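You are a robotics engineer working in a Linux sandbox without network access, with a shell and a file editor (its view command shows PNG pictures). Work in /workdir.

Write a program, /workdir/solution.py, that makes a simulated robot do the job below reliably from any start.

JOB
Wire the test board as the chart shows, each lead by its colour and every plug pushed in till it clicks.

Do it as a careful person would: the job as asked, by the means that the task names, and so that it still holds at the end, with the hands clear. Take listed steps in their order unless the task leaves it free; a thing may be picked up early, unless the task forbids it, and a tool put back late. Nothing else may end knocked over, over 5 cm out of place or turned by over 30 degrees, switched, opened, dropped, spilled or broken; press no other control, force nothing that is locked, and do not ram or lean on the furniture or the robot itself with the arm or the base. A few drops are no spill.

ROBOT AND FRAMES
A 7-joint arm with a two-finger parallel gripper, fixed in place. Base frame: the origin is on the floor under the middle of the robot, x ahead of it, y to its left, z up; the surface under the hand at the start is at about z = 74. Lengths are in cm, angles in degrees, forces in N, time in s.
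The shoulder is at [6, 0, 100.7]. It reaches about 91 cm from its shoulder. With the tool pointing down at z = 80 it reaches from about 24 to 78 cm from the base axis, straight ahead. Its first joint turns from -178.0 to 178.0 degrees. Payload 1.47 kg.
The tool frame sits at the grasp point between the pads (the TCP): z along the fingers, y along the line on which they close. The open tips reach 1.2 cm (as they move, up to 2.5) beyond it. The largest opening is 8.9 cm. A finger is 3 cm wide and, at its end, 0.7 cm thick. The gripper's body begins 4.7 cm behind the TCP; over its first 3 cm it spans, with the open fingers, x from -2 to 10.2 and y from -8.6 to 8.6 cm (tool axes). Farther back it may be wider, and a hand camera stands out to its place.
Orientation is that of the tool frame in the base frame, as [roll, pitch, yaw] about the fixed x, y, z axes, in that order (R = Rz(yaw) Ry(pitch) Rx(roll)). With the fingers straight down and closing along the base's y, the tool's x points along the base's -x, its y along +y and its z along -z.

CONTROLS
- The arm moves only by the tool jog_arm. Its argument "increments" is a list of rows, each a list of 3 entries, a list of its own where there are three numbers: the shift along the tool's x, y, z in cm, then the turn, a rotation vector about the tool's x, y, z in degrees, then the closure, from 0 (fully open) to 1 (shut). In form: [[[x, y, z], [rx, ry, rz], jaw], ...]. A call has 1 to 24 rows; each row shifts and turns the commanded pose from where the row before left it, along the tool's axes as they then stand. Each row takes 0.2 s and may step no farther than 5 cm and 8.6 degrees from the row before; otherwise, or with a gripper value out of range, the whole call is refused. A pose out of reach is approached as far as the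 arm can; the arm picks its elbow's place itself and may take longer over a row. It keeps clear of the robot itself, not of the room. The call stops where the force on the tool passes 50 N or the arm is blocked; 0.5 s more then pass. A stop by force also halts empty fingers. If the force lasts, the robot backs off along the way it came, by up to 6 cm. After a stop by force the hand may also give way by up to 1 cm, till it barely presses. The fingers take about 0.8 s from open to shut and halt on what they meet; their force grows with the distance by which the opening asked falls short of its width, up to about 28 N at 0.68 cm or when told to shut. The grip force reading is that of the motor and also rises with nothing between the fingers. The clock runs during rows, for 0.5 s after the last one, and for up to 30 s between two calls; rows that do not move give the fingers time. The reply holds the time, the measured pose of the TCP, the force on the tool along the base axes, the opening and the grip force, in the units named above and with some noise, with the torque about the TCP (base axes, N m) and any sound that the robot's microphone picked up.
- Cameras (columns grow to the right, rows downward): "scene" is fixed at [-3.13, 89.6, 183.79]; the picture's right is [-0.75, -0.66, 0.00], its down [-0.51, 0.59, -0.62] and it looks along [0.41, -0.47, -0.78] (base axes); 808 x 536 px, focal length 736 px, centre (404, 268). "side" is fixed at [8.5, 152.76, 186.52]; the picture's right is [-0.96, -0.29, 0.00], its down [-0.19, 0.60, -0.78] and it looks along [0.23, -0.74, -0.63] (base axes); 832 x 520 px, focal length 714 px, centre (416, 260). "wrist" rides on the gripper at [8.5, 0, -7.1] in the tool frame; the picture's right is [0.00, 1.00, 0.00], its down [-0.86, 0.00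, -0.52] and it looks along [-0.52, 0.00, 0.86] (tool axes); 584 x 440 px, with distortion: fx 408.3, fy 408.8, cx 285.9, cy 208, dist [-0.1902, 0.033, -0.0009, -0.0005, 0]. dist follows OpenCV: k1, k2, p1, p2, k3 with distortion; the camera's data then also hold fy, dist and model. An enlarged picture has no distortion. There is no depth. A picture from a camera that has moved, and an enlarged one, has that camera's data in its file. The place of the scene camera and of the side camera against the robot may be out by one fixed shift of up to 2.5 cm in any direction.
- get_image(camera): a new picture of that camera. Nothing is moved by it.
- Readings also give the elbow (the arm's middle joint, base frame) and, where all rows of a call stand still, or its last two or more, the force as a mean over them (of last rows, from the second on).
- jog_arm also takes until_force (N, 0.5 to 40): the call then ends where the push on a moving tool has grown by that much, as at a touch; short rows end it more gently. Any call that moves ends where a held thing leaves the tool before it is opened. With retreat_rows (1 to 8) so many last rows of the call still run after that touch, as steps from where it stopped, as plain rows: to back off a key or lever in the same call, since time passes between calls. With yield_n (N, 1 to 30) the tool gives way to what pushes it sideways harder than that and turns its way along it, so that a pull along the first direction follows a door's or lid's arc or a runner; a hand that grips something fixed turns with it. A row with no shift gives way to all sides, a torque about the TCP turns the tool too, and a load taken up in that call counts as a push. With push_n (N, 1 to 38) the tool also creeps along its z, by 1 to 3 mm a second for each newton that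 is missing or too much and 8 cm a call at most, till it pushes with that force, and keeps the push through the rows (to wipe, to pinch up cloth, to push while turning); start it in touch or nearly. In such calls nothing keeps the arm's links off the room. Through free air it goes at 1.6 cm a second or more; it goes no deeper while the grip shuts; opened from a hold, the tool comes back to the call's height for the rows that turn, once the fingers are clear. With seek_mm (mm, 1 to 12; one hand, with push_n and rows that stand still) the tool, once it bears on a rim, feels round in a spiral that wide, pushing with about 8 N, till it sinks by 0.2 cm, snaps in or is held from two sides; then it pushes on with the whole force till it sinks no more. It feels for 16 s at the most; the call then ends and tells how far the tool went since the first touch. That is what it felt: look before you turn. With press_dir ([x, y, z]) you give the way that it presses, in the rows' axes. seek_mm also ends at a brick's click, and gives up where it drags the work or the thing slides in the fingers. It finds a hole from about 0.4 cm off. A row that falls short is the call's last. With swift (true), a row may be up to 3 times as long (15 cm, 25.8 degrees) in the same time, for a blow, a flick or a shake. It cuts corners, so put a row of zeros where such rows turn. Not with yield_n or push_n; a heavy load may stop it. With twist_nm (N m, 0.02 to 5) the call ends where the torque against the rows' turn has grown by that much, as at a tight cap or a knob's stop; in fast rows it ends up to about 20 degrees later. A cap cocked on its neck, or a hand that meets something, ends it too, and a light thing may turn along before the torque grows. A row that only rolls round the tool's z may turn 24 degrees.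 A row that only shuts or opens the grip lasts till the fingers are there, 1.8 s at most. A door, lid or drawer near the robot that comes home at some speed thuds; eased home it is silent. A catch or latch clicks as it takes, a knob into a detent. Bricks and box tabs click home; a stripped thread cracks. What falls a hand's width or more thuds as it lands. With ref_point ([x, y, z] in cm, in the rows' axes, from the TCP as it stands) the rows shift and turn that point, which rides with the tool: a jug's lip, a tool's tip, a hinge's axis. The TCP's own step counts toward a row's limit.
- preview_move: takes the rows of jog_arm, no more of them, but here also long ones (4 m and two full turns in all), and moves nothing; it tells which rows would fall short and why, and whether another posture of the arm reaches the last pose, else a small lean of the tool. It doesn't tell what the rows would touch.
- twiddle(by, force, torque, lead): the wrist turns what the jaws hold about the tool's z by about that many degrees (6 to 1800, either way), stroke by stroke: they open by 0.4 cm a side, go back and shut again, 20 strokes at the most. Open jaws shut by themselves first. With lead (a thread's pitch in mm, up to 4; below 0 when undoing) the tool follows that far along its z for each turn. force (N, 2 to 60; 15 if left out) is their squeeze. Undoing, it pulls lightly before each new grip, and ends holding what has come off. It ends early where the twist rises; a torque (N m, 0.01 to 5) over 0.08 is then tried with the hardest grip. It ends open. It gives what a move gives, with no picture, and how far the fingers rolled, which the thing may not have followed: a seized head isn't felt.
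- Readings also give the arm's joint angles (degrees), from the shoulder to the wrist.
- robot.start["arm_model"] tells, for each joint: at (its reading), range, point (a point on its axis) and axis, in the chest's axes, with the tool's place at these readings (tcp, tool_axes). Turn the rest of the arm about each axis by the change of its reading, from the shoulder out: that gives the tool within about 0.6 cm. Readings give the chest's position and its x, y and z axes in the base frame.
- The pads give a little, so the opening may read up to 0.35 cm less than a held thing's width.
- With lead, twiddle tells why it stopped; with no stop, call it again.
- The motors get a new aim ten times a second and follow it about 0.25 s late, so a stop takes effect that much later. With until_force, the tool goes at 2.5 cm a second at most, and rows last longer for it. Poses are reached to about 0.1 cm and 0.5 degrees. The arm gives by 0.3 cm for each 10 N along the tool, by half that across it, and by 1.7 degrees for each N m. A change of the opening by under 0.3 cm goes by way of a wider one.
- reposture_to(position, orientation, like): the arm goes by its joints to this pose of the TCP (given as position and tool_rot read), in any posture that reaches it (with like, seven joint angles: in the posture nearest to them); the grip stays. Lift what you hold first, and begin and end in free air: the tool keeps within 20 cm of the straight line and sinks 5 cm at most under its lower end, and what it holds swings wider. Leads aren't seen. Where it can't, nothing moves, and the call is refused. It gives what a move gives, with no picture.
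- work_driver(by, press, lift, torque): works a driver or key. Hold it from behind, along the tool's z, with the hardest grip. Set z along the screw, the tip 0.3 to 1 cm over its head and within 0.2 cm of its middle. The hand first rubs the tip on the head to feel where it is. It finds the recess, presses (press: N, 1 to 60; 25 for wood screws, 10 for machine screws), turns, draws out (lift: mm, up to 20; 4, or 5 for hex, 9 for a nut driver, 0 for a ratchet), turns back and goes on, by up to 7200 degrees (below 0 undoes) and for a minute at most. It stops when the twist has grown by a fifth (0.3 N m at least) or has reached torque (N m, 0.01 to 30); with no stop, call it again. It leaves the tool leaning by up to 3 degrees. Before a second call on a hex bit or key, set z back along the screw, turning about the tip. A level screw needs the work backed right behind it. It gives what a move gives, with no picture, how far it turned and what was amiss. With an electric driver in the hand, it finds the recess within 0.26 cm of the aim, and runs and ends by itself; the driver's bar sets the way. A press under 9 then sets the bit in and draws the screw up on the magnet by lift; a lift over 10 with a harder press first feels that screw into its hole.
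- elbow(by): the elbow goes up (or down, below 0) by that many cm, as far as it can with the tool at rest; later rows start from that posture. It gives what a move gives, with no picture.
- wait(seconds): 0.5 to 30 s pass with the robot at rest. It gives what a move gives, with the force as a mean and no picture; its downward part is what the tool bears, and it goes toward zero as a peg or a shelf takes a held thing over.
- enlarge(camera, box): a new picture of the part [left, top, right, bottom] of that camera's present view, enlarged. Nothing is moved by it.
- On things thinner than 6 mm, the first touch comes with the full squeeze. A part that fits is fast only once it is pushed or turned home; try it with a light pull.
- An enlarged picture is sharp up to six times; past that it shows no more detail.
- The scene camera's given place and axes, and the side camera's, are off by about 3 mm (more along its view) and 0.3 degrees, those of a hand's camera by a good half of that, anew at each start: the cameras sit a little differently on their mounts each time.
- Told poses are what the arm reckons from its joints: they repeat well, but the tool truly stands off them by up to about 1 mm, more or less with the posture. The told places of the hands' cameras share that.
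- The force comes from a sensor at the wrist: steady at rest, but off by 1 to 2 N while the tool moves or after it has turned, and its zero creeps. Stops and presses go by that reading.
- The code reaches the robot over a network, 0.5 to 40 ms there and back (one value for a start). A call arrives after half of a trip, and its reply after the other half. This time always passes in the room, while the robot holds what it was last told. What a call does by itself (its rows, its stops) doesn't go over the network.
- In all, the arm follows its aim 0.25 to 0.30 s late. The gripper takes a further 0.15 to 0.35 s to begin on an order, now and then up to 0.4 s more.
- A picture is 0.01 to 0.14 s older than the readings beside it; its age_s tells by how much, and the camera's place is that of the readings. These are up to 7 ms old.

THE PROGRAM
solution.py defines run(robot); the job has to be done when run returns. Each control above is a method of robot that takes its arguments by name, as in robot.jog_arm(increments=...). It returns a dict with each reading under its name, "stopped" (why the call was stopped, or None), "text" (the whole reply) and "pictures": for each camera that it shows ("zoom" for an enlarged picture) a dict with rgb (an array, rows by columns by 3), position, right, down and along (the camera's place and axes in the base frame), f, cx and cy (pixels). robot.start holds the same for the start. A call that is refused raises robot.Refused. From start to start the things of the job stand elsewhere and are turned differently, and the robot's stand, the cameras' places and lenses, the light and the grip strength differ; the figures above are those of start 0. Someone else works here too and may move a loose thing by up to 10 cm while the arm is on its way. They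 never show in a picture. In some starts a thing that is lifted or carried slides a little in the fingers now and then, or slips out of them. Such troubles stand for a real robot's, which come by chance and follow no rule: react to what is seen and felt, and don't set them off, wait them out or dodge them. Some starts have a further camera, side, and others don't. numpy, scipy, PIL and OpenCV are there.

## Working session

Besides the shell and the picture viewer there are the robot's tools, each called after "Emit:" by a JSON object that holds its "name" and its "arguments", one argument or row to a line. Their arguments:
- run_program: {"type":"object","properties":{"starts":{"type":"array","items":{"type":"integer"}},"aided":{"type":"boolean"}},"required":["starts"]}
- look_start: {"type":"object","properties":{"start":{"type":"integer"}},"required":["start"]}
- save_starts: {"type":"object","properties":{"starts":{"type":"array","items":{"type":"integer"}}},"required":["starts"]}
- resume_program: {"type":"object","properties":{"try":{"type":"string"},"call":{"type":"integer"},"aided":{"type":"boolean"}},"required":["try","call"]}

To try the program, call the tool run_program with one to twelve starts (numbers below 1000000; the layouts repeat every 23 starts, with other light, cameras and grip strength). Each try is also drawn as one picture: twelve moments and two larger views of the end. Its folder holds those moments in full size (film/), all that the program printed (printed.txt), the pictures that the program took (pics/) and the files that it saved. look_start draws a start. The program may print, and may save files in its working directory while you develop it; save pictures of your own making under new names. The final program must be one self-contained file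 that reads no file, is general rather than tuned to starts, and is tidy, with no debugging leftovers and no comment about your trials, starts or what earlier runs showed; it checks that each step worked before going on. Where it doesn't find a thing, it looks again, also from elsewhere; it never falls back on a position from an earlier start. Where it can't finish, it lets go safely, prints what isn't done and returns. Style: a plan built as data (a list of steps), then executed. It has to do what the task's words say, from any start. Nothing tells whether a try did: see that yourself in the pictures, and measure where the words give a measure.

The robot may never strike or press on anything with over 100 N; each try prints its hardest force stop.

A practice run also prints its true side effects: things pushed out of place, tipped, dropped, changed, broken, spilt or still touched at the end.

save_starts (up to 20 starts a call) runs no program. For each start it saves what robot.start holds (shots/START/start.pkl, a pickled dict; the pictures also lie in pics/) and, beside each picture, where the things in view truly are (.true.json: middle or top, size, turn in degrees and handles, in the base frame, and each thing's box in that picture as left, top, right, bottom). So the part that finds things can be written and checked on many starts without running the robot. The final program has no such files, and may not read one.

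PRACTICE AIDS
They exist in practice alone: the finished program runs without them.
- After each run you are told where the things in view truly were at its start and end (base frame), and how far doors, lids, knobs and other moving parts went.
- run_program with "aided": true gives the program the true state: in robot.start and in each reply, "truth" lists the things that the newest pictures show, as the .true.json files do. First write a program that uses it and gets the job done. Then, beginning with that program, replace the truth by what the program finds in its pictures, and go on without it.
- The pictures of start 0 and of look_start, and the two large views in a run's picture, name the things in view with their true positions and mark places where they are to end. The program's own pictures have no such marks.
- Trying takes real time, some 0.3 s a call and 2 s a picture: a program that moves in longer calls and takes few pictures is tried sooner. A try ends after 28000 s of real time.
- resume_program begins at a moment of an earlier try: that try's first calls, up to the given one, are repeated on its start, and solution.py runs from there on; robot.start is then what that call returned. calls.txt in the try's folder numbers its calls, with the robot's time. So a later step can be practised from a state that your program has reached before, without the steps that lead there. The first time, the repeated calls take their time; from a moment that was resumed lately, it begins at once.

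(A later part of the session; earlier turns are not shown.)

```bash
cd /workdir && cat src/a_head.py src/b_view.py src/b2_arm.py
```

```text
"""Wire the test board: join each device to its controller socket with the lead of its colour.

Lengths are in cm, angles in degrees, forces in N. Once the board is found, everything is
reckoned in its frame: the origin is on the table under the middle of its face, x leads into
the board, y to the left along it, z up. A plug's frame sits in its body, with x toward the pin.
"""
import contextlib
import functools
import itertools
from dataclasses import dataclass, field

import cv2
import numpy as np
from scipy import ndimage
from scipy.optimize import least_squares, linear_sum_assignment
from scipy.spatial import ConvexHull, cKDTree
from scipy.spatial.transform import Rotation

# The board: each socket's place along it, and its blocks as (right end, left end, height, colour).
SOCKETS = {"SCALE": 23.6, "READER": 17.6, "A": 12.0, "B": 7.5, "C": 3.0, "D": -1.5, "E": -6.0,
           "VALVES": -11.6, "DOOR": -17.6, "LAMP": -23.6}
SOCKET_HEIGHT, LABEL_HEIGHT = 3.95, 5.95
BLOCKS = {"SCALE": (20.8, 26.4, 8.4, "dark"), "READER": (14.8, 20.4, 10.0, "yellow"),
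          "CONTROLLER": (-8.0, 14.0, 9.8, "white"), "VALVES": (-14.4, -8.8, 9.0, "blue"),
          "DOOR": (-20.4, -14.8, 7.8, "red"), "LAMP": (-26.4, -20.8, 8.4, "dark")}
BLOCK_DEPTH = 7.4
BASE_PLATE = ((-0.3, -27.0, 0.0), (8.0, 27.0, 1.2))
LAMP_TOWER = ((1.8, -25.4, 0.0), (5.4, -21.8, 15.0))
CHART_STAND = ((7.5, -28.0, 0.0), (30.0, 28.0, 12.0))
TABLE_HEIGHT_GUESS = 74.0

# The chart: where its rows and columns lie from its table's top left corner, and its tints against the paper.
CHART_ROWS = 3.0 + 4.75 * np.arange(5)
CHART_LABEL, CHART_STRIPE, CHART_LETTER = (1.1, 12.0), (15.0, 29.0), (32.0, 37.4)
CHART_LETTER_SCALE = 1.57
DEVICE_TINTS = {"SCALE": (0.4, 0.44, 0.53), "READER": (1.0, 0.9, 0.28), "VALVES": (0.3, 0.52, 0.88),
                "DOOR": (0.82, 0.32, 0.3), "LAMP": (0.26, 0.27, 0.29)}
LEAD_TINTS = {"red": (0.95, 0.24, 0.25), "yellow": (1.03, 0.95, 0.28), "green": (0.4, 0.85, 0.3),
              "blue": (0.28, 0.52, 1.0), "white": (1.03, 1.05, 1.08)}

# The leads.
COLOURS = ("red", "yellow", "green", "blue", "white")
HUES = {"red": 0.0, "yellow": 47.0, "green": 108.0, "blue": 222.0}
CONTRASTS = {"red": (1, -0.8, -0.2), "yellow": (0.7, 0.3, -1), "green": (-0.4, 1.2, -0.9), "blue": (-1, -0.2, 1.2),
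             "white": (2.6, -2.2, 0)}
TABLE_TINT = np.array([0.55, 0.63, 0.59])
LEAD_ZONE = ((-34.0, -52.0, -1.0), (12.0, 52.0, 8.0))
BODY = np.array([1.5, 0.7, 0.7])  # half sizes
BODY_ROUNDING = 0.22
PIN_LENGTH, BOOT_LENGTH = 0.9, 1.0
CABLE_LENGTH, CABLE_RADIUS = 36.0, 0.21

# The hand, in the tool frame.
FULL_OPENING = 8.9
FINGER_TIP, FINGER_HALF_WIDTH, FINGER_THICKNESS = 2.45, 1.55, 0.7
OPEN_TIP_CORNER = np.array([1.55, 5.18, 1.05])
RELEASE_OPENING = 2.5

# The work: where the wrist camera stands and what it aims at for a survey of the leads.
SURVEY = [((-18, 27, 32), (-12.5, 27, 0)), ((-3, 13, 32), (-13, 13, 0)), ((-18, 0, 32), (-12.5, 0, 0)),
          ((-3, -13, 32), (-13, -13, 0)), ((-18, -27, 32), (-12.5, -27, 0))]
WIDE_SURVEY = [((-8, 42, 38), (-8, 40, 0))] + SURVEY + [((-8, -42, 38), (-8, -40, 0))]
SAFE_HEIGHT, CARRY_HEIGHT, DANGLE_HEIGHT = 20.0, 6.5, 46.0
RAKE_HEIGHT, RAKE_END = 0.15, -8.0
SAFE_STRIP = 16.5  # farther than this from the board, a lead is near the table's edge
STRETCH = 25.0  # a free end nearer than this to the seated one is pushed off by the stiff cable
# Tries at a socket: force, search width in mm, aim above the socket, and how far the pin is tipped up.
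PUSHES = ((17.0, 5.0, 0.05, 3.0), (19.0, 8.0, 0.2, 10.0), (21.0, 8.0, -0.2, -5.0))
MOST_ROUNDS, MOST_IDLE_ROUNDS = 45, 8

X, Y, Z = np.eye(3)


class Trouble(Exception):
    """A step did not work out."""


class Snag(Trouble):
    """A carried lead caught on something."""


# ---------------------------------------------------------------- geometry

def unit(v):
    return v / np.linalg.norm(v, axis=-1, keepdims=True)


def wrap(degrees):
    return (degrees + 180) % 360 - 180


def turn(axis, degrees):
    """The rotation matrix about an axis, by so many degrees for each unit of its length."""
    return cv2.Rodrigues(np.asarray(axis, float) * np.radians(degrees))[0]


def hand_axes(heading, lean, roll=0.0):
    """Tool axes with the fingers down and the camera ahead; a lean swings the tips forward."""
    return turn(Z, heading) @ turn(X, roll) @ turn(Y, -lean) @ np.diag([1.0, -1.0, -1.0])


def grid(xs, ys, zs):
    """All points with these coordinates, as an array of shape (len(xs), len(ys), len(zs), 3)."""
    return np.stack(np.meshgrid(xs, ys, zs, indexing="ij"), axis=-1).astype(float)


def box_corners(box):
    return grid(*zip(*box)).reshape(-1, 3)


def box_distance(points, box):
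    """The distance of each point from an axis-parallel box; below zero inside it."""
    beyond = np.maximum(np.array(box[0]) - points, points - np.array(box[1]))
    return np.linalg.norm(np.maximum(beyond, 0), axis=-1) + np.minimum(beyond.max(axis=-1), 0)


@dataclass
class Pose:
    p: np.ndarray = field(default_factory=lambda: np.zeros(3))
    R: np.ndarray = field(default_factory=lambda: np.eye(3))

    def __matmul__(self, other):
        return Pose(self.p + self.R @ other.p, self.R @ other.R)

    def inverse(self):
        return Pose(-self.R.T @ self.p, self.R.T)

    def apply(self, points):
        return np.asarray(points) @ self.R.T + self.p

    def local(self, points):
        return (np.asarray(points) - self.p) @ self.R

    def shifted(self, shift):
        return Pose(self.p + shift, self.R)

    @property
    def heading(self):
        return np.degrees(np.arctan2(self.R[1, 0], self.R[0, 0]))

    @property
    def pitch(self):
        return np.degrees(np.arcsin(self.R[2, 0]))


BOARD_BOXES = [((0.0, right, 0.0), (BLOCK_DEPTH, left, height))
               for right, left, height, _ in BLOCKS.values()] + [BASE_PLATE, LAMP_TOWER, CHART_STAND]
CHART_SHEET = ((-1.5, -28.0, 0.0), (12.0, 28.0, 32.0))
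CHART = Pose(np.array([9.5, 0.0, 10.8]), turn(Y, 30))  # roughly: its lower edge, with z up the sheet


def seat(socket):
    """The pose of a plug that is pushed home in this socket."""
    return Pose(np.array([-BODY[0], SOCKETS[socket], SOCKET_HEIGHT]))


def outlet(plug_pose):
    """Where the cable leaves a plug."""
    return plug_pose.apply([-BODY[0] - BOOT_LENGTH, 0, 0])


# ---------------------------------------------------------------- pictures

class View:
    """A picture with its camera, whose pose is given in some frame."""

    def __init__(self, picture, frame=Pose(), offset=np.zeros(3)):
        axes = np.array([picture["right"], picture["down"], picture["along"]], float).T
        self.camera = frame.inverse() @ Pose(np.array(picture["position"]) + axes @ offset, axes)
        self.rgb = np.asarray(picture["rgb"], np.float32)
        self.K = np.array([[picture["f"], 0, picture["cx"]],
                           [0, picture.get("fy", picture["f"]), picture["cy"]], [0, 0, 1.0]])
        self.dist = np.array(picture.get("dist", np.zeros(5)), float)

    def project(self, points):
        q = self.camera.local(points)
        x, y = np.moveaxis(q[..., :2] / np.maximum(q[..., 2:], 1e-3), -1, 0)
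        k1, k2, p1, p2, k3 = self.dist
        r2 = np.minimum(x * x + y * y, 2.0)
        radial = 1 + r2 * (k1 + r2 * (k2 + r2 * k3))
        u = x * radial + 2 * p1 * x * y + p2 * (r2 + 2 * x * x)
        v = y * radial + 2 * p2 * x * y + p1 * (r2 + 2 * y * y)
        pixels = np.stack([u, v], axis=-1) * self.K.diagonal()[:2] + self.K[:2, 2]
        return np.clip(pixels, -1e4, 1e4)

    def sample(self, image, points, outside=np.nan):
        """The values of a one-channel image where these points appear."""
        u, v = np.moveaxis(self.project(points), -1, 0)
        return ndimage.map_coordinates(image, [v, u], order=1, cval=outside, output=np.float32)

    def colours(self, points, outside=np.nan):
        return np.stack([self.sample(self.rgb[..., c], points, outside) for c in range(3)], axis=-1)

    def rays(self, pixels):
        flat = cv2.undistortPoints(np.asarray(pixels, float).reshape(-1, 1, 2), self.K, self.dist)
        return np.c_[flat.reshape(-1, 2), np.ones(len(flat))] @ self.camera.R.T

    def cover(self, point_sets):
        """A mask of the pixels that the convex hulls of these point sets cover."""
        mask = np.zeros(self.rgb.shape[:2], np.uint8)
        for points in point_sets:
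            cv2.fillConvexPoly(mask, cv2.convexHull(np.round(self.project(points)).astype(np.int32)), 1)
        return mask > 0


def smooth(image, sigma):
    return cv2.GaussianBlur(np.asarray(image, np.float32), (0, 0), sigma)


def ramp(values, low, high):
    return np.clip((values - low) / (high - low), 0, 1).astype(np.float32)


def hue_maps(rgb):
    """How surely each pixel has each strong colour, and its saturation; rgb is near 1 for white."""
    hue, saturation, value = cv2.split(cv2.cvtColor(np.asarray(rgb, np.float32), cv2.COLOR_RGB2HSV))
    strong = ramp(saturation, 0.25, 0.48) * ramp(value, 0.12, 0.25)
    maps = {colour: strong * ramp(np.abs((hue - middle + 180) % 360 - 180), 26, 18)
            for colour, middle in HUES.items()}
    return maps, saturation, value


def plain_colour_maps(view):
    """Colour maps that need nothing but the picture."""
    maps, saturation, value = hue_maps(smooth(view.rgb, 0.7) / 255)
    level = np.median(value)
    maps["white"] = ramp(saturation, 0.25, 0.15) * ramp(value, min(0.9 * level, 0.55), min(1.2 * level, 0.7))
    maps["dark"] = ramp(value, 0.85 * level, 0.65 * level) * ramp(saturation, 0.6, 0.45)
    return maps


# ---------------------------------------------------------------- the arm

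class Kinematics:
    """The arm's joints, for telling what it can reach with its elbow up."""

    def __init__(self, start):
        model = start["arm_model"]
        chest = Pose(np.array(start["chest position"]), np.array(start["chest axes"]).T)
        self.rest, self.range = np.array(model["at"]), np.array(model["range"])
        self.points, self.axes = chest.apply(model["point"]), unit(np.array(model["axis"]) @ chest.R.T)
        self.tool = tool_pose(start)
        self.shoulder = self.points[0]

    def forward(self, joints):
        link, points, axes = Pose(), [], []
        for point, axis, angle in zip(self.points, self.axes, joints - self.rest):
            points.append(link.apply(point))
            axes.append(link.R @ axis)
            R = turn(axis, angle)
            link = link @ Pose(point - R @ point, R)
        return link @ self.tool, np.array(points), np.array(axes)

    def azimuth(self, point):
        return np.degrees(np.arctan2(*(point - self.shoulder)[1::-1]))

    def twist(self, pose):
        """How far the hand is turned away from facing outward from the shoulder."""
        return wrap(np.degrees(np.arctan2(pose.R[0, 1], -pose.R[1, 1])) - self.azimuth(pose.p))

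    def solve(self, pose, least_bend=22):
        """Joint angles for a pose, with room left at every joint, or None."""
        joints = np.array([self.azimuth(pose.p), 10, 0, 100, 0, 60, -self.twist(pose)], float)
        for _ in range(60):
            tool, points, axes = self.forward(joints)
            error = np.r_[(pose.p - tool.p) / 30, Rotation.from_matrix(pose.R @ tool.R.T).as_rotvec()]
            if np.abs(error).max() < 1e-3:
                room = np.minimum(joints - self.range[:, 0], self.range[:, 1] - joints)
                return joints if room.min() > 6 and joints[3] > least_bend else None
            J = np.r_[np.cross(axes, tool.p - points).T / 30, axes.T]
            J[:, 2] *= 0.15
            step = np.degrees(J.T @ np.linalg.solve(J @ J.T + 1e-3 * np.eye(6), error))
            joints += step * min(1.0, 15 / np.abs(step).max())
        return None


def tool_pose(reading):
    return Pose(np.array(reading["position"], float),
                Rotation.from_euler("xyz", reading["tool_rot"], degrees=True).as_matrix())


class Arm:
    """Moves and pictures, with all poses given in the board's frame."""

    def __init__(self, robot):
        self.robot, self.reading = robot, robot.start
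        self.kinematics = Kinematics(robot.start)
        self.frame = Pose()
        self.camera_offset = np.zeros(3)
        self.jaw = 0.0
        self.sounds = []

    @property
    def pose(self):
        return self.frame.inverse() @ tool_pose(self.reading)

    @property
    def opening(self):
        return self.reading["opening"]

    @property
    def force(self):
        return np.array(self.reading["contact_force"]) @ self.frame.R

    def reaches(self, pose, least_bend=22):
        return self.kinematics.solve(self.frame @ pose, least_bend) is not None

    def call(self, control, **arguments):
        """Run a control; returns why it stopped early, if it did."""
        try:
            self.reading = getattr(self.robot, control)(**arguments)
        except self.robot.Refused as refusal:
            raise Trouble(f"the robot refused {control}: {refusal}")
        if self.reading.get("heard"):
            self.sounds.append(str(self.reading["heard"]))
        return self.reading["stopped"]

    def path(self, start, goal, step):
        """Poses along a straight move whose turn does not pass the wrist's stop."""
        a, b = self.frame @ start, self.frame @ goal
        swing = (self.kinematics.twist(b) - self.kinematics.twist(a)
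                 + wrap(self.kinematics.azimuth(b.p) - self.kinematics.azimuth(a.p)))
        if Rotation.from_matrix(start.R.T @ goal.R).magnitude() < np.radians(30):
            swing = 0.0
        tilt = Rotation.from_matrix(start.R.T @ turn(Z, -swing) @ goal.R).as_rotvec(degrees=True)
        count = int(max(np.linalg.norm(goal.p - start.p) / step, (abs(swing) + np.linalg.norm(tilt)) / 7.5)) + 1
        return [Pose(start.p + share * (goal.p - start.p), turn(Z, share * swing) @ start.R @ turn(tilt, share))
                for share in np.arange(1, count + 1) / count]

    def move(self, *goals, step=4.0, **options):
        """Go through these poses in straight lines; returns why it stopped early, if it did."""
        poses = [self.pose]
        for goal in goals:
            poses += self.path(poses[-1], goal, step)
        steps = [before.inverse() @ after for before, after in zip(poses, poses[1:])]
        rows = [[s.p.tolist(), Rotation.from_matrix(s.R).as_rotvec(degrees=True).tolist(), self.jaw] for s in steps]
        for first in range(0, len(rows), 24):
            stopped = self.call("jog_arm", increments=rows[first:first + 24], **options)
            if stopped:
                return stopped
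        return None

    def stay(self, rows=1, **options):
        return self.call("jog_arm", increments=[[[0, 0, 0], [0, 0, 0], self.jaw]] * rows, **options)

    def set_opening(self, opening):
        self.jaw = float(np.clip(1 - opening / FULL_OPENING, 0, 1))
        return self.stay()

    def travel(self, goal):
        """Take the empty hand through free air, ending with the elbow up."""
        pose = self.frame @ goal
        joints = self.kinematics.solve(pose)
        if joints is None:
            raise Trouble("a pose is out of reach")
        if np.abs(joints - self.reading["joint angles"]).max() > 25:
            try:
                self.call("reposture_to", position=pose.p.tolist(), like=joints.tolist(),
                          orientation=Rotation.from_matrix(pose.R).as_euler("xyz", degrees=True).tolist())
                return
            except Trouble:
                pass
        stopped = self.move(goal)
        if stopped:
            raise Trouble(f"the arm was stopped on its way: {stopped}")

    def picture(self, box=None):
        if box is None:
            return self.robot.get_image(camera="wrist")["pictures"]["wrist"]
        return self.robot.enlarge(camera="wrist", box=[int(edge) for edge in box])["pictures"]["zoom"]
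```

```bash
cd /workdir && cat src/c_board.py src/d_leads.py
```

```text
# ---------------------------------------------------------------- finding the board

def match_block_tops(views, around, span, cell, headings):
    """Search near a pose for the row of coloured block tops; returns (score, board pose)."""
    maps = [plain_colour_maps(view) for view in views]
    reach = int(28 / cell)
    steps = np.arange(-int(span / cell) - reach, int(span / cell) + reach + 1) * cell
    offsets = grid(*[np.arange(-reach, reach + 1) * cell] * 2, [0.0])[:, :, 0]
    tops = []
    for _, _, height, colour in BLOCKS.values():
        points = around.apply(grid(steps, steps, [height])[:, :, 0])
        tops.append(np.max([v.sample(m[colour], points, 0.0) for v, m in zip(views, maps)], axis=0))
    best = (0.0, around)
    for heading in headings:
        x, y, _ = np.moveaxis(offsets @ turn(Z, heading), -1, 0)
        total = 0.0
        for top, (right, left, _, colour) in zip(tops, BLOCKS.values()):
            inside = (x > 0) & (x < BLOCK_DEPTH) & (y > right) & (y < left)
            share = cv2.matchTemplate(top, (inside / inside.sum()).astype(np.float32), cv2.TM_CCORR)
            if colour != "dark":
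                behind = (x > BLOCK_DEPTH) & (x < BLOCK_DEPTH + 1.5) & (y > right) & (y < left)
                share -= 0.3 * cv2.matchTemplate(top, (behind / behind.sum()).astype(np.float32), cv2.TM_CCORR)
            total = total + np.log(np.maximum(share, 0) + (0.5 if colour == "dark" else 0.05))
        i, j = np.unravel_index(np.argmax(total), total.shape)
        score = np.exp(total[i, j] / len(BLOCKS))
        if score > best[0]:
            best = (score, around @ Pose(np.array([steps[i + reach], steps[j + reach], 0.0]), turn(Z, heading)))
    return best


def camera_offset(picture, tool):
    """How far the wrist camera sits from its told place, from the open fingertips; or None."""
    view = View(picture, tool)
    shade = np.log(smooth(view.rgb.mean(axis=-1), 0.8) + 10)
    steps = np.arange(-70, 71) * 0.02
    out, ahead, _ = np.moveaxis(grid(steps[45:-45], steps[45:-45], [0])[:, :, 0], -1, 0)
    kernels = [np.sign(across) * (np.abs(across) < 0.11) * (along < -0.04)
               for across, along in ((out, ahead), (ahead, out))]
    corners, pixels = [], []
    for side in (-1, 1):
        corner = OPEN_TIP_CORNER * [1, side, 1]
        points = corner + grid([0], side * steps, steps)[0]
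        patch = view.sample(shade, points, 0.0)
        edges = [cv2.filter2D(patch, -1, (k / np.abs(k).sum() * 2).astype(np.float32)) for k in kernels]
        best = np.unravel_index(np.argmax((edges[0] + edges[1] + np.minimum(*edges))[30:-30, 30:-30]), (81, 81))
        if min(edge[30:, 30:][best] for edge in edges) < 0.35:
            return None
        corners.append(corner)
        pixels.append(view.project(points[30:, 30:][best]))
    fit = least_squares(lambda offset: (View(picture, tool, offset).project(corners) - pixels).ravel(), np.zeros(3))
    return fit.x if np.abs(fit.fun).max() < 1.5 and np.abs(fit.x).max() < 0.6 else None


def find_sockets(view, board, span):
    """The sockets in view as (point on the board, pixel), each sought within span of where this pose puts it."""
    cell = 0.04
    steps = np.arange(-span - 0.5, span + 0.5, cell)
    radius = np.hypot(*np.mgrid[-11:12, -11:12]) * cell
    ring, hole = (radius > 0.3) & (radius < 0.42), radius < 0.22
    kernel = (ring / ring.sum() - hole / hole.sum()).astype(np.float32)
    shade = np.log(smooth(view.rgb.mean(axis=-1), 0.5) + 15)
    for place in SOCKETS.values():
        points = board.apply(grid([0], place + steps, SOCKET_HEIGHT + steps)[0])
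        patch = view.sample(shade, points)
        if not np.isnan(patch).any():
            response = cv2.matchTemplate(patch, kernel, cv2.TM_CCOEFF)
            i, j = np.unravel_index(np.argmax(response), response.shape)
            if response[i, j] > 0.12:
                yield (0.0, place, SOCKET_HEIGHT), view.project(points[i + 11, j + 11])


def find_labels(first_views, view, board, span):
    """Like find_sockets, for the labels over the sockets as the first views show them: no plug hides these."""
    cell, wide, high = 0.06, 34, 13
    margin = int(span / cell)
    middle = (slice(margin, -margin),) * 2
    for place in SOCKETS.values():
        points = grid([0], place + cell * np.arange(-wide - margin, wide + margin + 1),
                      LABEL_HEIGHT + cell * np.arange(-high - margin, high + margin + 1))[0]
        label = min(first_views, key=lambda first: abs(first.camera.p[1] - place)).colours(points[middle]).mean(axis=-1)
        patch = view.colours(board.apply(points)).mean(axis=-1)
        if not np.isnan(label + patch[middle]).any():
            response = cv2.matchTemplate(np.nan_to_num(patch, nan=label.mean()), label, cv2.TM_CCOEFF_NORMED)
            i, j = np.unravel_index(np.argmax(response), response.shape)
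            if response[i, j] > 0.7:
                yield (0.0, place, LABEL_HEIGHT), view.project(board.apply(points[i + wide, j + high]))


def fit_board(views, find_marks, rise):
    """The board's pose in the views' frame, within about `rise` of its height; returns (marks that agree, pose)."""
    def pose(v):
        return Pose(v[:3], turn(Z, v[3]))

    def errors(v):
        return np.array([view.project(pose(v).apply(point)) - pixel for view, point, pixel in seen])

    values = np.zeros(4)
    for span in (1.0, 0.3):
        seen = [(view, *mark) for view in views for mark in find_marks(view, pose(values), span)]
        if len(seen) < 4:
            return 0, Pose()
        values = least_squares(lambda v: np.r_[errors(v).ravel(), v[2] / rise], values, loss="soft_l1", f_scale=0.7).x
    close = np.linalg.norm(errors(values), axis=-1) < 2.5
    return len({point for (_, point, _), good in zip(seen, close) if good}), pose(values)


def read_chart(view, face_views):
    """The chart's rows as (device, lead colour, controller socket), or None if they are unclear."""
    cell = 0.1
    up, left, _ = np.moveaxis(grid(np.arange(33, -4, -cell), np.arange(29, -29, -cell), [0])[:, :, 0], -1, 0)
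    sheet = view.colours(CHART.apply(np.stack([0 * up, left, up], axis=-1)), 0.0)
    found = []
    for scale in np.arange(0.86, 1.13, 0.02):
        pattern = np.ones((int(25 * scale / cell), int(38.5 * scale / cell)), np.float32)
        for row, span in itertools.product(CHART_ROWS, (CHART_LABEL, CHART_LETTER)):
            top, bottom, first, last = np.int32(np.array([row - 1.9, row + 1.9, *span]) * scale / cell)
            pattern[top:bottom, first:last] = 0
        _, score, _, (x, y) = cv2.minMaxLoc(cv2.matchTemplate(sheet.min(axis=-1), pattern, cv2.TM_CCOEFF_NORMED))
        found.append((score, scale, x, y))
    score, scale, x, y = max(found)
    if score < 0.45:
        return None
    sheet = cv2.resize(sheet[y:, x:], None, fx=1 / scale, fy=1 / scale)

    def part(top, bottom, span):
        return sheet[int(top / cell):int(bottom / cell), int(span[0] / cell):int(span[1] / cell)]

    def mismatch(patch, tints):
        tint = np.median(patch, axis=(0, 1)) / np.median(part(0, 25, CHART_STRIPE), axis=(0, 1))
        return [np.linalg.norm(tint - other) for other in tints.values()]

    letters = {}
    for face, letter in itertools.product(face_views, "ABCDE"):
        steps = np.arange(20, -21, -1) * cell / CHART_LETTER_SCALE
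        patch = face.colours(grid([0], SOCKETS[letter] + steps[7:-7], LABEL_HEIGHT + steps[2:-2])[0]).mean(axis=-1).T
        if not np.isnan(patch).any():
            letters.setdefault(letter, []).append(-patch)
    if len(letters) < 5:
        return None
    devices = [mismatch(part(row - 1.6, row + 1.6, CHART_LABEL), DEVICE_TINTS) for row in CHART_ROWS]
    leads = [mismatch(part(row + 0.3, row + 0.8, CHART_STRIPE), LEAD_TINTS) for row in CHART_ROWS]
    sockets = [[-max(cv2.matchTemplate(part(row - 2.5, row + 2.5, CHART_LETTER).mean(axis=-1), patch,
                                       cv2.TM_CCOEFF_NORMED).max() for patch in patches)
                for patches in letters.values()] for row in CHART_ROWS]
    columns = []
    for costs, names in ((devices, DEVICE_TINTS), (leads, LEAD_TINTS), (sockets, letters)):
        _, order = linear_sum_assignment(costs)
        if np.sum(order != np.argmin(costs, axis=1)) > 1:
            return None
        columns.append([list(names)[i] for i in order])
    return list(zip(*columns))


# ---------------------------------------------------------------- finding the leads

def hand_parts(opening):
    """The corners of the hand's convex parts, in the tool frame: first those that the camera sees."""
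    gap, parts = opening / 2, []
    for side in (-1, 1):
        plate = ((-FINGER_HALF_WIDTH, gap, -1.6), (FINGER_HALF_WIDTH, gap + FINGER_THICKNESS, FINGER_TIP))
        rib = ((-0.9, gap, -2.4), (0.9, gap + 1.3, 1.55))
        link = [(x, gap + y, z) for x in (-0.7, 0.7)
                for y, z in ((0, -2.2), (1.5, -1.3), (5.1, -4.3), (5.1, -5.4), (0, -5.4))]
        parts += [corners * [1, side, 1] for corners in (box_corners(plate), box_corners(rib), np.array(link))]
    body = [(x * reach, y, z) for x in (-1, 1) for y in (-5.1, 5.1) for reach, z in ((2.8, -4.7), (3.8, -15))]
    camera = [(x, y, z) for y in (-1.4, 1.4) for x, z in ((9.5, -6.6), (10.8, -8.7), (8.8, -9.9), (2, -11), (2, -8.5))]
    return parts + [np.array(body), np.array(camera), box_corners(((-5.5, -3, -12), (0, 3, -8.2))),
                    box_corners(((-5.5, -5.5, -32), (5.5, 5.5, -15)))]


def ground_level(image):
    """What is left of an image without the bright things that are no wider than a plug."""
    return ndimage.maximum_filter(ndimage.minimum_filter(image, 15) * (image < 0.6), 17)


def bulkiness(image):
    """Near 1 on and around patches that are much wider than a plug."""
    return ndimage.maximum_filter(smooth(image, 4.8), 13)


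class LeadView(View):
    """A wrist picture with a map for each lead colour; what the hand or the board hides is unknown."""

    def __init__(self, picture, frame, offset, tool, opening):
        super().__init__(picture, frame, offset)
        self.pixels_per_cm = self.K[0, 0] / max(self.camera.p[2], 8.0)
        self.hand = self.cover([tool.apply(part) for part in hand_parts(opening)[:6]])
        board = self.cover([box_corners(box) for box in BOARD_BOXES])
        self.hidden = cv2.dilate(np.uint8(board), np.ones((5, 5))) | cv2.dilate(np.uint8(self.hand), np.ones((9, 9)))
        rgb = smooth(self.rgb, 0.6)
        table = self.cover([grid((x, x + 4), (y, y + 6), [0]).reshape(-1, 3)
                            for x in range(-21, -1, 4) for y in range(-42, 42, 6)]) & (self.hidden == 0)
        tint = np.median(rgb[table if table.sum() > 2000 else ~self.hand], axis=0)
        self.even = rgb * (TABLE_TINT / np.maximum(tint, 1)).astype(np.float32)
        overexposed = ramp(rgb[..., 0], 238, 252)
        self.even[..., 0] += overexposed * (self.even.max(axis=2) - self.even[..., 0])
        self.maps, saturation, value = hue_maps(self.even)
        pale = smooth(self.contrast("white"), 0.7)
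        ground = self.widely(np.where(self.hidden, 9, pale), ground_level)
        warm = cv2.dilate(np.maximum(self.maps["red"], self.maps["yellow"]), np.ones((5, 5)))
        self.maps["white"] = (ramp(pale - np.maximum(ground, 0.04), 0.07, 0.17) * ramp(saturation, 0.24, 0.14)
                              * ramp(value, 0.45, 0.6) * (1 - warm))
        self.maps["any"] = np.max(list(self.maps.values()), axis=0)
        self.maps["dark"] = ramp(value, 0.42, 0.28)
        bulk = np.max([self.widely(np.maximum(self.maps[colour], self.maps["white"]) * (self.hidden == 0), bulkiness)
                       for colour in HUES], axis=0)
        self.bulky = (bulk > 0.72) & (self.maps["any"] > 0.5) & (self.hidden == 0)

    def widely(self, image, action):
        """The image with a wide filter run over a copy that has four pixels to the centimetre."""
        shrink = 4 / self.pixels_per_cm
        small = cv2.resize(image.astype(np.float32), None, fx=shrink, fy=shrink, interpolation=cv2.INTER_AREA)
        return cv2.resize(action(small), image.shape[::-1])

    def read(self, name, points):
        """A map's values at these points, or NaN where they are out of sight."""
        return np.where(self.sample(self.hidden, points, 1.0) > 0, np.nan, self.sample(self.maps[name], points))

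    def contrast(self, colour):
        """An image that is bright for this colour and mixes evenly across its edges."""
        return self.even @ np.array(CONTRASTS[colour], np.float32)


def mean_seen(values, unseen, axis=None):
    """The mean of the values that are not NaN, drawn toward `unseen` where there are few."""
    return (np.nansum(values, axis) + 0.5 * unseen) / (np.sum(~np.isnan(values), axis) + 0.5)


def plug_scores(views, colour, centres, axes):
    """How much the pictures look like a plug of this colour at each of these poses."""
    def at(name, xs, ys):
        points = centres[:, None] + np.einsum("nij,kj->nki", axes, grid(xs, ys, [0]).reshape(-1, 3))
        return np.concatenate([view.read(name, points) for view in views], axis=1)

    body = (np.linspace(-1.25, 1.25, 5), (-0.45, 0, 0.45))
    inside = mean_seen(0.6 * at(colour, *body) + 0.4 * at("any", *body), 0, 1)
    outside = mean_seen(np.c_[at(colour, (-1, 0, 1), (-1.35, 1.35)), at(colour, (-2.1, 2.1), (-0.7, 0.7))], 0.5, 1)
    boot = mean_seen(at("dark", (-1.85, -2.15), [0]), 0.3, 1) - 0.5 * mean_seen(at("dark", (1.85, 2.15), [0]), 0.3, 1)
    cable = mean_seen(at(colour, (-2.9, -3.3), [0]), 0.3, 1) - mean_seen(at(colour, (2.9, 3.3), [0]), 0.3, 1)
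    return inside - outside + 0.3 * boot + 0.15 * cable


def body_surface():
    """Points on the rounded corners of a plug's body."""
    shares = np.linspace(0, 1, 4)
    octant = unit(grid(shares, shares, shares).reshape(-1, 3)[1:])
    corner = BODY - BODY_ROUNDING + BODY_ROUNDING * octant
    return (box_corners(((-1,) * 3, (1,) * 3))[:, None] * corner).reshape(-1, 3)


BODY_SURFACE = body_surface()


def outline_edges(view, colour, pose, span, count=56):
    """Points on a plug's outline, their normals in the picture, and the edge pixels found near them."""
    pixels = view.project(pose.apply(BODY_SURFACE))
    ring = cv2.convexHull(pixels.astype(np.float32), returnPoints=False).ravel()
    ring = np.r_[ring, ring[0]]
    length = np.r_[0, np.cumsum(np.linalg.norm(np.diff(pixels[ring], axis=0), axis=1))]
    marks = (np.arange(count) + 0.5) * length[-1] / count
    points = np.stack([np.interp(marks, length, values) for values in BODY_SURFACE[ring].T], axis=1)
    normals = unit(np.diff(pixels[ring], axis=0)[np.searchsorted(length, marks) - 1] @ [[0, -1], [1, 0]])
    scale = view.K[0, 0] / np.linalg.norm(pose.p - view.camera.p)
    steps = np.arange(-span * scale - 2, span * scale + 2.1, 0.5)
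    lines = view.project(pose.apply(points))[:, None] + steps[:, None] * normals[:, None]

    def profile(image, outside):
        return ndimage.map_coordinates(image, [lines[..., 1], lines[..., 0]], order=1, cval=outside, output=np.float32)

    own = profile(view.maps[colour], 0.0)
    fall = -ndimage.gaussian_filter1d(profile(view.contrast(colour), 0.0), 2.0, axis=1, order=1, mode="nearest")
    gate = ndimage.maximum_filter1d(own, 13, axis=1) * (1.2 - ndimage.minimum_filter1d(own, 13, axis=1))
    best = np.argmax(fall * gate * np.exp(-0.5 * (steps / steps[-1]) ** 2), axis=1)
    rows = np.arange(count)
    good = ((fall * gate)[rows, best] > 0.012) & (best > 0) & (best < len(steps) - 1)
    good &= profile(view.hidden, 1.0).max(axis=1) == 0
    return points[good], normals[good] / scale, lines[rows, best][good]


def fit_plug(views, colour, start, spread, spans=(0.5, 0.3, 0.15)):
    """Fit a plug's outline; spread is how far it may shift along its own axes and turn about them.

    Returns the pose and the number of outline points that agree with it."""
    def pose(v):
        return start @ Pose(v[:3], turn(v[3:], 1.0))

    def errors(v):
        here = pose(v)
        return np.concatenate([np.sum((view.project(here.apply(points)) - pixels) * normals, axis=1)
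                               for view, (points, normals, pixels) in zip(views, edges)])

    values, spread = np.zeros(6), np.array(spread, float)
    for span in spans:
        edges = [outline_edges(view, colour, pose(values), span) for view in views]
        for _ in range(2):
            weights = 0.35 / np.hypot(errors(values), 0.2 * span)
            values = least_squares(lambda v: np.r_[errors(v) * weights, v / spread], values,
                                   x_scale=spread, max_nfev=4).x
    return pose(values), int(np.sum(np.abs(errors(values)) < 0.08))


def fit_lying(views, colour, start):
    """Fit a loose plug: flat on the table, unless the pictures clearly show it raised or tilted."""
    raised, support = fit_plug(views, colour, start, (1, 1, 0.5, 8, 6, 15))
    flat, flat_support = fit_plug(views, colour, Pose(np.r_[raised.p[:2], BODY[2]], turn(Z, raised.heading)),
                                  (1, 1, 0.02, 0.5, 0.5, 15), (0.3, 0.15))
    if raised.p[2] < BODY[2] + 0.1 or support < 1.15 * flat_support + 3:
        return flat, flat_support
    return raised, support


@dataclass
class Plug:
    colour: str
    pose: Pose
    socket: str = None

    def points(self):
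        """Points all over it, pin and boot included."""
        body = grid(np.linspace(-1.35, 1.35, 7), (-0.5, 0, 0.5), (-0.5, 0.5)).reshape(-1, 3)
        return self.pose.apply(np.r_[body, grid((-2.3, -1.8, 1.8, 2.2), [0], [0]).reshape(-1, 3)])


def find_seated(views, clicked, pops):
    """The plugs that stick in sockets. Those that clicked need less proof, save as many as were heard to pop out."""
    scores = {(socket, colour): plug_scores(views, colour, seat(socket).p[None], seat(socket).R[None])[0]
              for socket in SOCKETS for colour in COLOURS}
    for known in sorted(clicked.items(), key=scores.get)[pops:]:
        scores[known] += 0.55
    best = [max(((socket, colour) for colour in COLOURS), key=scores.get) for socket in SOCKETS]
    return [Plug(colour, seat(socket), socket) for socket, colour in best if scores[socket, colour] > 0.85]


def find_loose(views, colour, seated, clutter):
    """The loose plugs of one colour."""
    plugs = [plug for plug in seated if plug.colour == colour]
    if len(plugs) > 1:
        return []
    headings = np.array([turn(Z, heading) for heading in range(0, 360, 12)])
    heights = np.array([0.7, 1.1, 1.6, 2.2, 3.0, 4.0, 5.0])
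    shifts = grid((-0.5, 0, 0.5), (-0.5, 0, 0.5), [0]).reshape(-1, 3)
    seeds = []
    for view in views:
        solid = smooth(view.maps[colour] * (view.hidden == 0), 0.4 * view.pixels_per_cm)
        peaks = (solid > 0.48) & (solid == ndimage.maximum_filter(solid, int(1.5 * view.pixels_per_cm)))
        for row, column in np.argwhere(peaks):
            ray = view.rays([column, row])[0]
            line = view.camera.p + ray * ((heights - view.camera.p[2]) / ray[2])[:, None]
            if box_distance(line[0], LEAD_ZONE) < 0:
                backing = mean_seen(np.array([v.read(colour, line) for v in views]), 0, 0) - 0.04 * heights
                seeds.append((solid[row, column] + backing.max(), line[np.argsort(-backing)[:3]]))
    tried, found = [], []
    for _, line in sorted(seeds, key=lambda seed: -seed[0])[:30]:
        if any(np.linalg.norm(line[0] - point) < 0.8 for point in tried):
            continue
        tried.append(line[0])
        centres = np.repeat((line[:, None] + shifts).reshape(-1, 3), len(headings), axis=0)
        axes = np.tile(headings, (len(centres) // len(headings), 1, 1))
        scores = plug_scores(views, colour, centres, axes) - 0.03 * centres[:, 2]
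        best = np.argmax(scores)
        if scores[best] > 0.7 and all(np.linalg.norm(centres[best] - pose.p) > 1.0 for _, pose in found):
            pose, support = fit_lying(views, colour, Pose(centres[best], axes[best]))
            score = plug_scores(views, colour, pose.p[None], pose.R[None])[0]
            if score > (0.8 if clutter.query(pose.p)[0] > 2.5 else 1.1) and support >= 15:
                found.append((score, pose))
    for _, pose in sorted(found, key=lambda item: -item[0]):
        apart = all(np.linalg.norm(pose.p - plug.pose.p) > (2.5 if plug.socket else 1.3) for plug in plugs + seated)
        if apart and len(plugs) < 2:
            plugs.append(Plug(colour, pose))
    return [plug for plug in plugs if plug.socket is None]


def trace_cable(views, colour, plugs):
    """Points along the middle of a cable: each ridge pixel is put at the height where the views agree."""
    heights = np.arange(CABLE_RADIUS, 6.5, 0.15)
    bodies = [plug.pose.apply(BODY_SURFACE * 1.15) for plug in plugs if plug.colour == colour]
    ridges = [smooth(view.maps[colour], 0.13 * view.pixels_per_cm) for view in views]
    cloud = []
    for view, ridge in zip(views, ridges):
        depth = smooth(ndimage.distance_transform_edt(ridge > 0.35), 0.7)
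        crest = (depth > 0.9) & (depth >= ndimage.maximum_filter(depth, 3) - 0.25)
        pixels = np.argwhere(crest & (view.hidden == 0) & ~view.cover(bodies))[::2, ::-1]
        if len(pixels):
            rays = view.rays(pixels)
            lines = view.camera.p + rays[:, None] * ((heights - view.camera.p[2]) / rays[:, 2:])[..., None]
            votes = np.array([np.fmax(other.sample(other_ridge, lines), 0.6 * other.read("any", lines))
                              + 0 * other.read(colour, lines)
                              for other, other_ridge in zip(views, ridges) if other is not view])
            agreement = mean_seen(votes, 0.5, 0) - 0.03 * heights
            best = np.argmax(agreement, axis=1)
            cloud.append(lines[np.arange(len(lines)), best][agreement.max(axis=1) > 0.4])
    cloud = np.concatenate(cloud + [np.zeros((0, 3))])
    cloud = cloud[box_distance(cloud, LEAD_ZONE) < 0]
    if len(cloud) < 10:
        return cloud
    _, neighbours = cKDTree(cloud[:, :2]).query(cloud[:, :2], 10)
    cloud = cloud[np.abs(cloud[:, 2] - np.median(cloud[neighbours, 2], axis=1)) < 0.35]
    cloud = cloud[cKDTree(cloud).query_ball_point(cloud, 0.6, return_length=True) >= 4]
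    return cloud[np.unique(np.round(cloud / 0.25), axis=0, return_index=True)[1]]


def find_clutter(views):
    """Points on coloured things that are too bulky to belong to a lead."""
    points = [np.full((1, 3), 1e3)]
    for view in views:
        if view.bulky[::5, ::5].any():
            rays = view.rays(5 * np.argwhere(view.bulky[::5, ::5])[:, ::-1])
            points.append(view.camera.p + rays * (1.5 - view.camera.p[2]) / rays[:, 2:])
    return np.concatenate(points)


class Scene:
    """The plugs and cables that a set of pictures shows."""

    def __init__(self, views, clicked, pops):
        self.clutter = find_clutter(views)
        clutter = cKDTree(self.clutter)
        self.seated = find_seated(views, clicked, pops)
        loose = [plug for colour in COLOURS for plug in find_loose(views, colour, self.seated, clutter)]
        traces = {colour: trace_cable(views, colour, self.seated + loose) for colour in COLOURS}
        self.cables = {colour: points[clutter.query(points)[0] > 1.5] for colour, points in traces.items()}
        self.loose = [plug for plug in loose if self.has_cable(plug)]
        self.plugs = self.seated + self.loose

    def has_cable(self, plug):
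        """Whether a cable of its colour runs up to it, as it does not to other small things."""
        return np.sum(np.abs(np.linalg.norm(self.cables[plug.colour] - plug.pose.p, axis=1) - 7.0) < 4.5) >= 5

    def exposure(self, colour):
        """From 0 to 1, how easily a loose lead could be pushed over the table's edge."""
        outermost, quarter = np.percentile(-self.cables[colour][:, 0], (97, 75)) - SAFE_STRIP
        return float(max(ramp(quarter, 0, 2), ramp(outermost, 3.5, 5.5)))

    def plugged(self, colour):
        return any(plug.colour == colour for plug in self.seated)

    def crossings(self, colour):
        """For each lead that lies over this one, or crosses it and is plugged in: where along the board it does.

        Of two cables that cross, the lower one shows a gap there."""
        own = np.concatenate([self.cables[colour]] + [plug.points() for plug in self.plugs if plug.colour == colour])
        own, found = own[:, :2], {}
        for other in COLOURS:
            cable = self.cables[other][:, :2]
            near = cable[cKDTree(own).query(cable)[0] < 0.8]
            if other != colour and len(near) >= 3:
                middle = (near.mean(axis=0) + own[cKDTree(near).query(own)[0] < 0.8].mean(axis=0)) / 2
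                gap = np.linalg.norm(own - middle, axis=1).min() - np.linalg.norm(near - middle, axis=1).min()
                if gap > 0.27 or self.plugged(other):
                    found[other] = near[:, 1]
        return found
```

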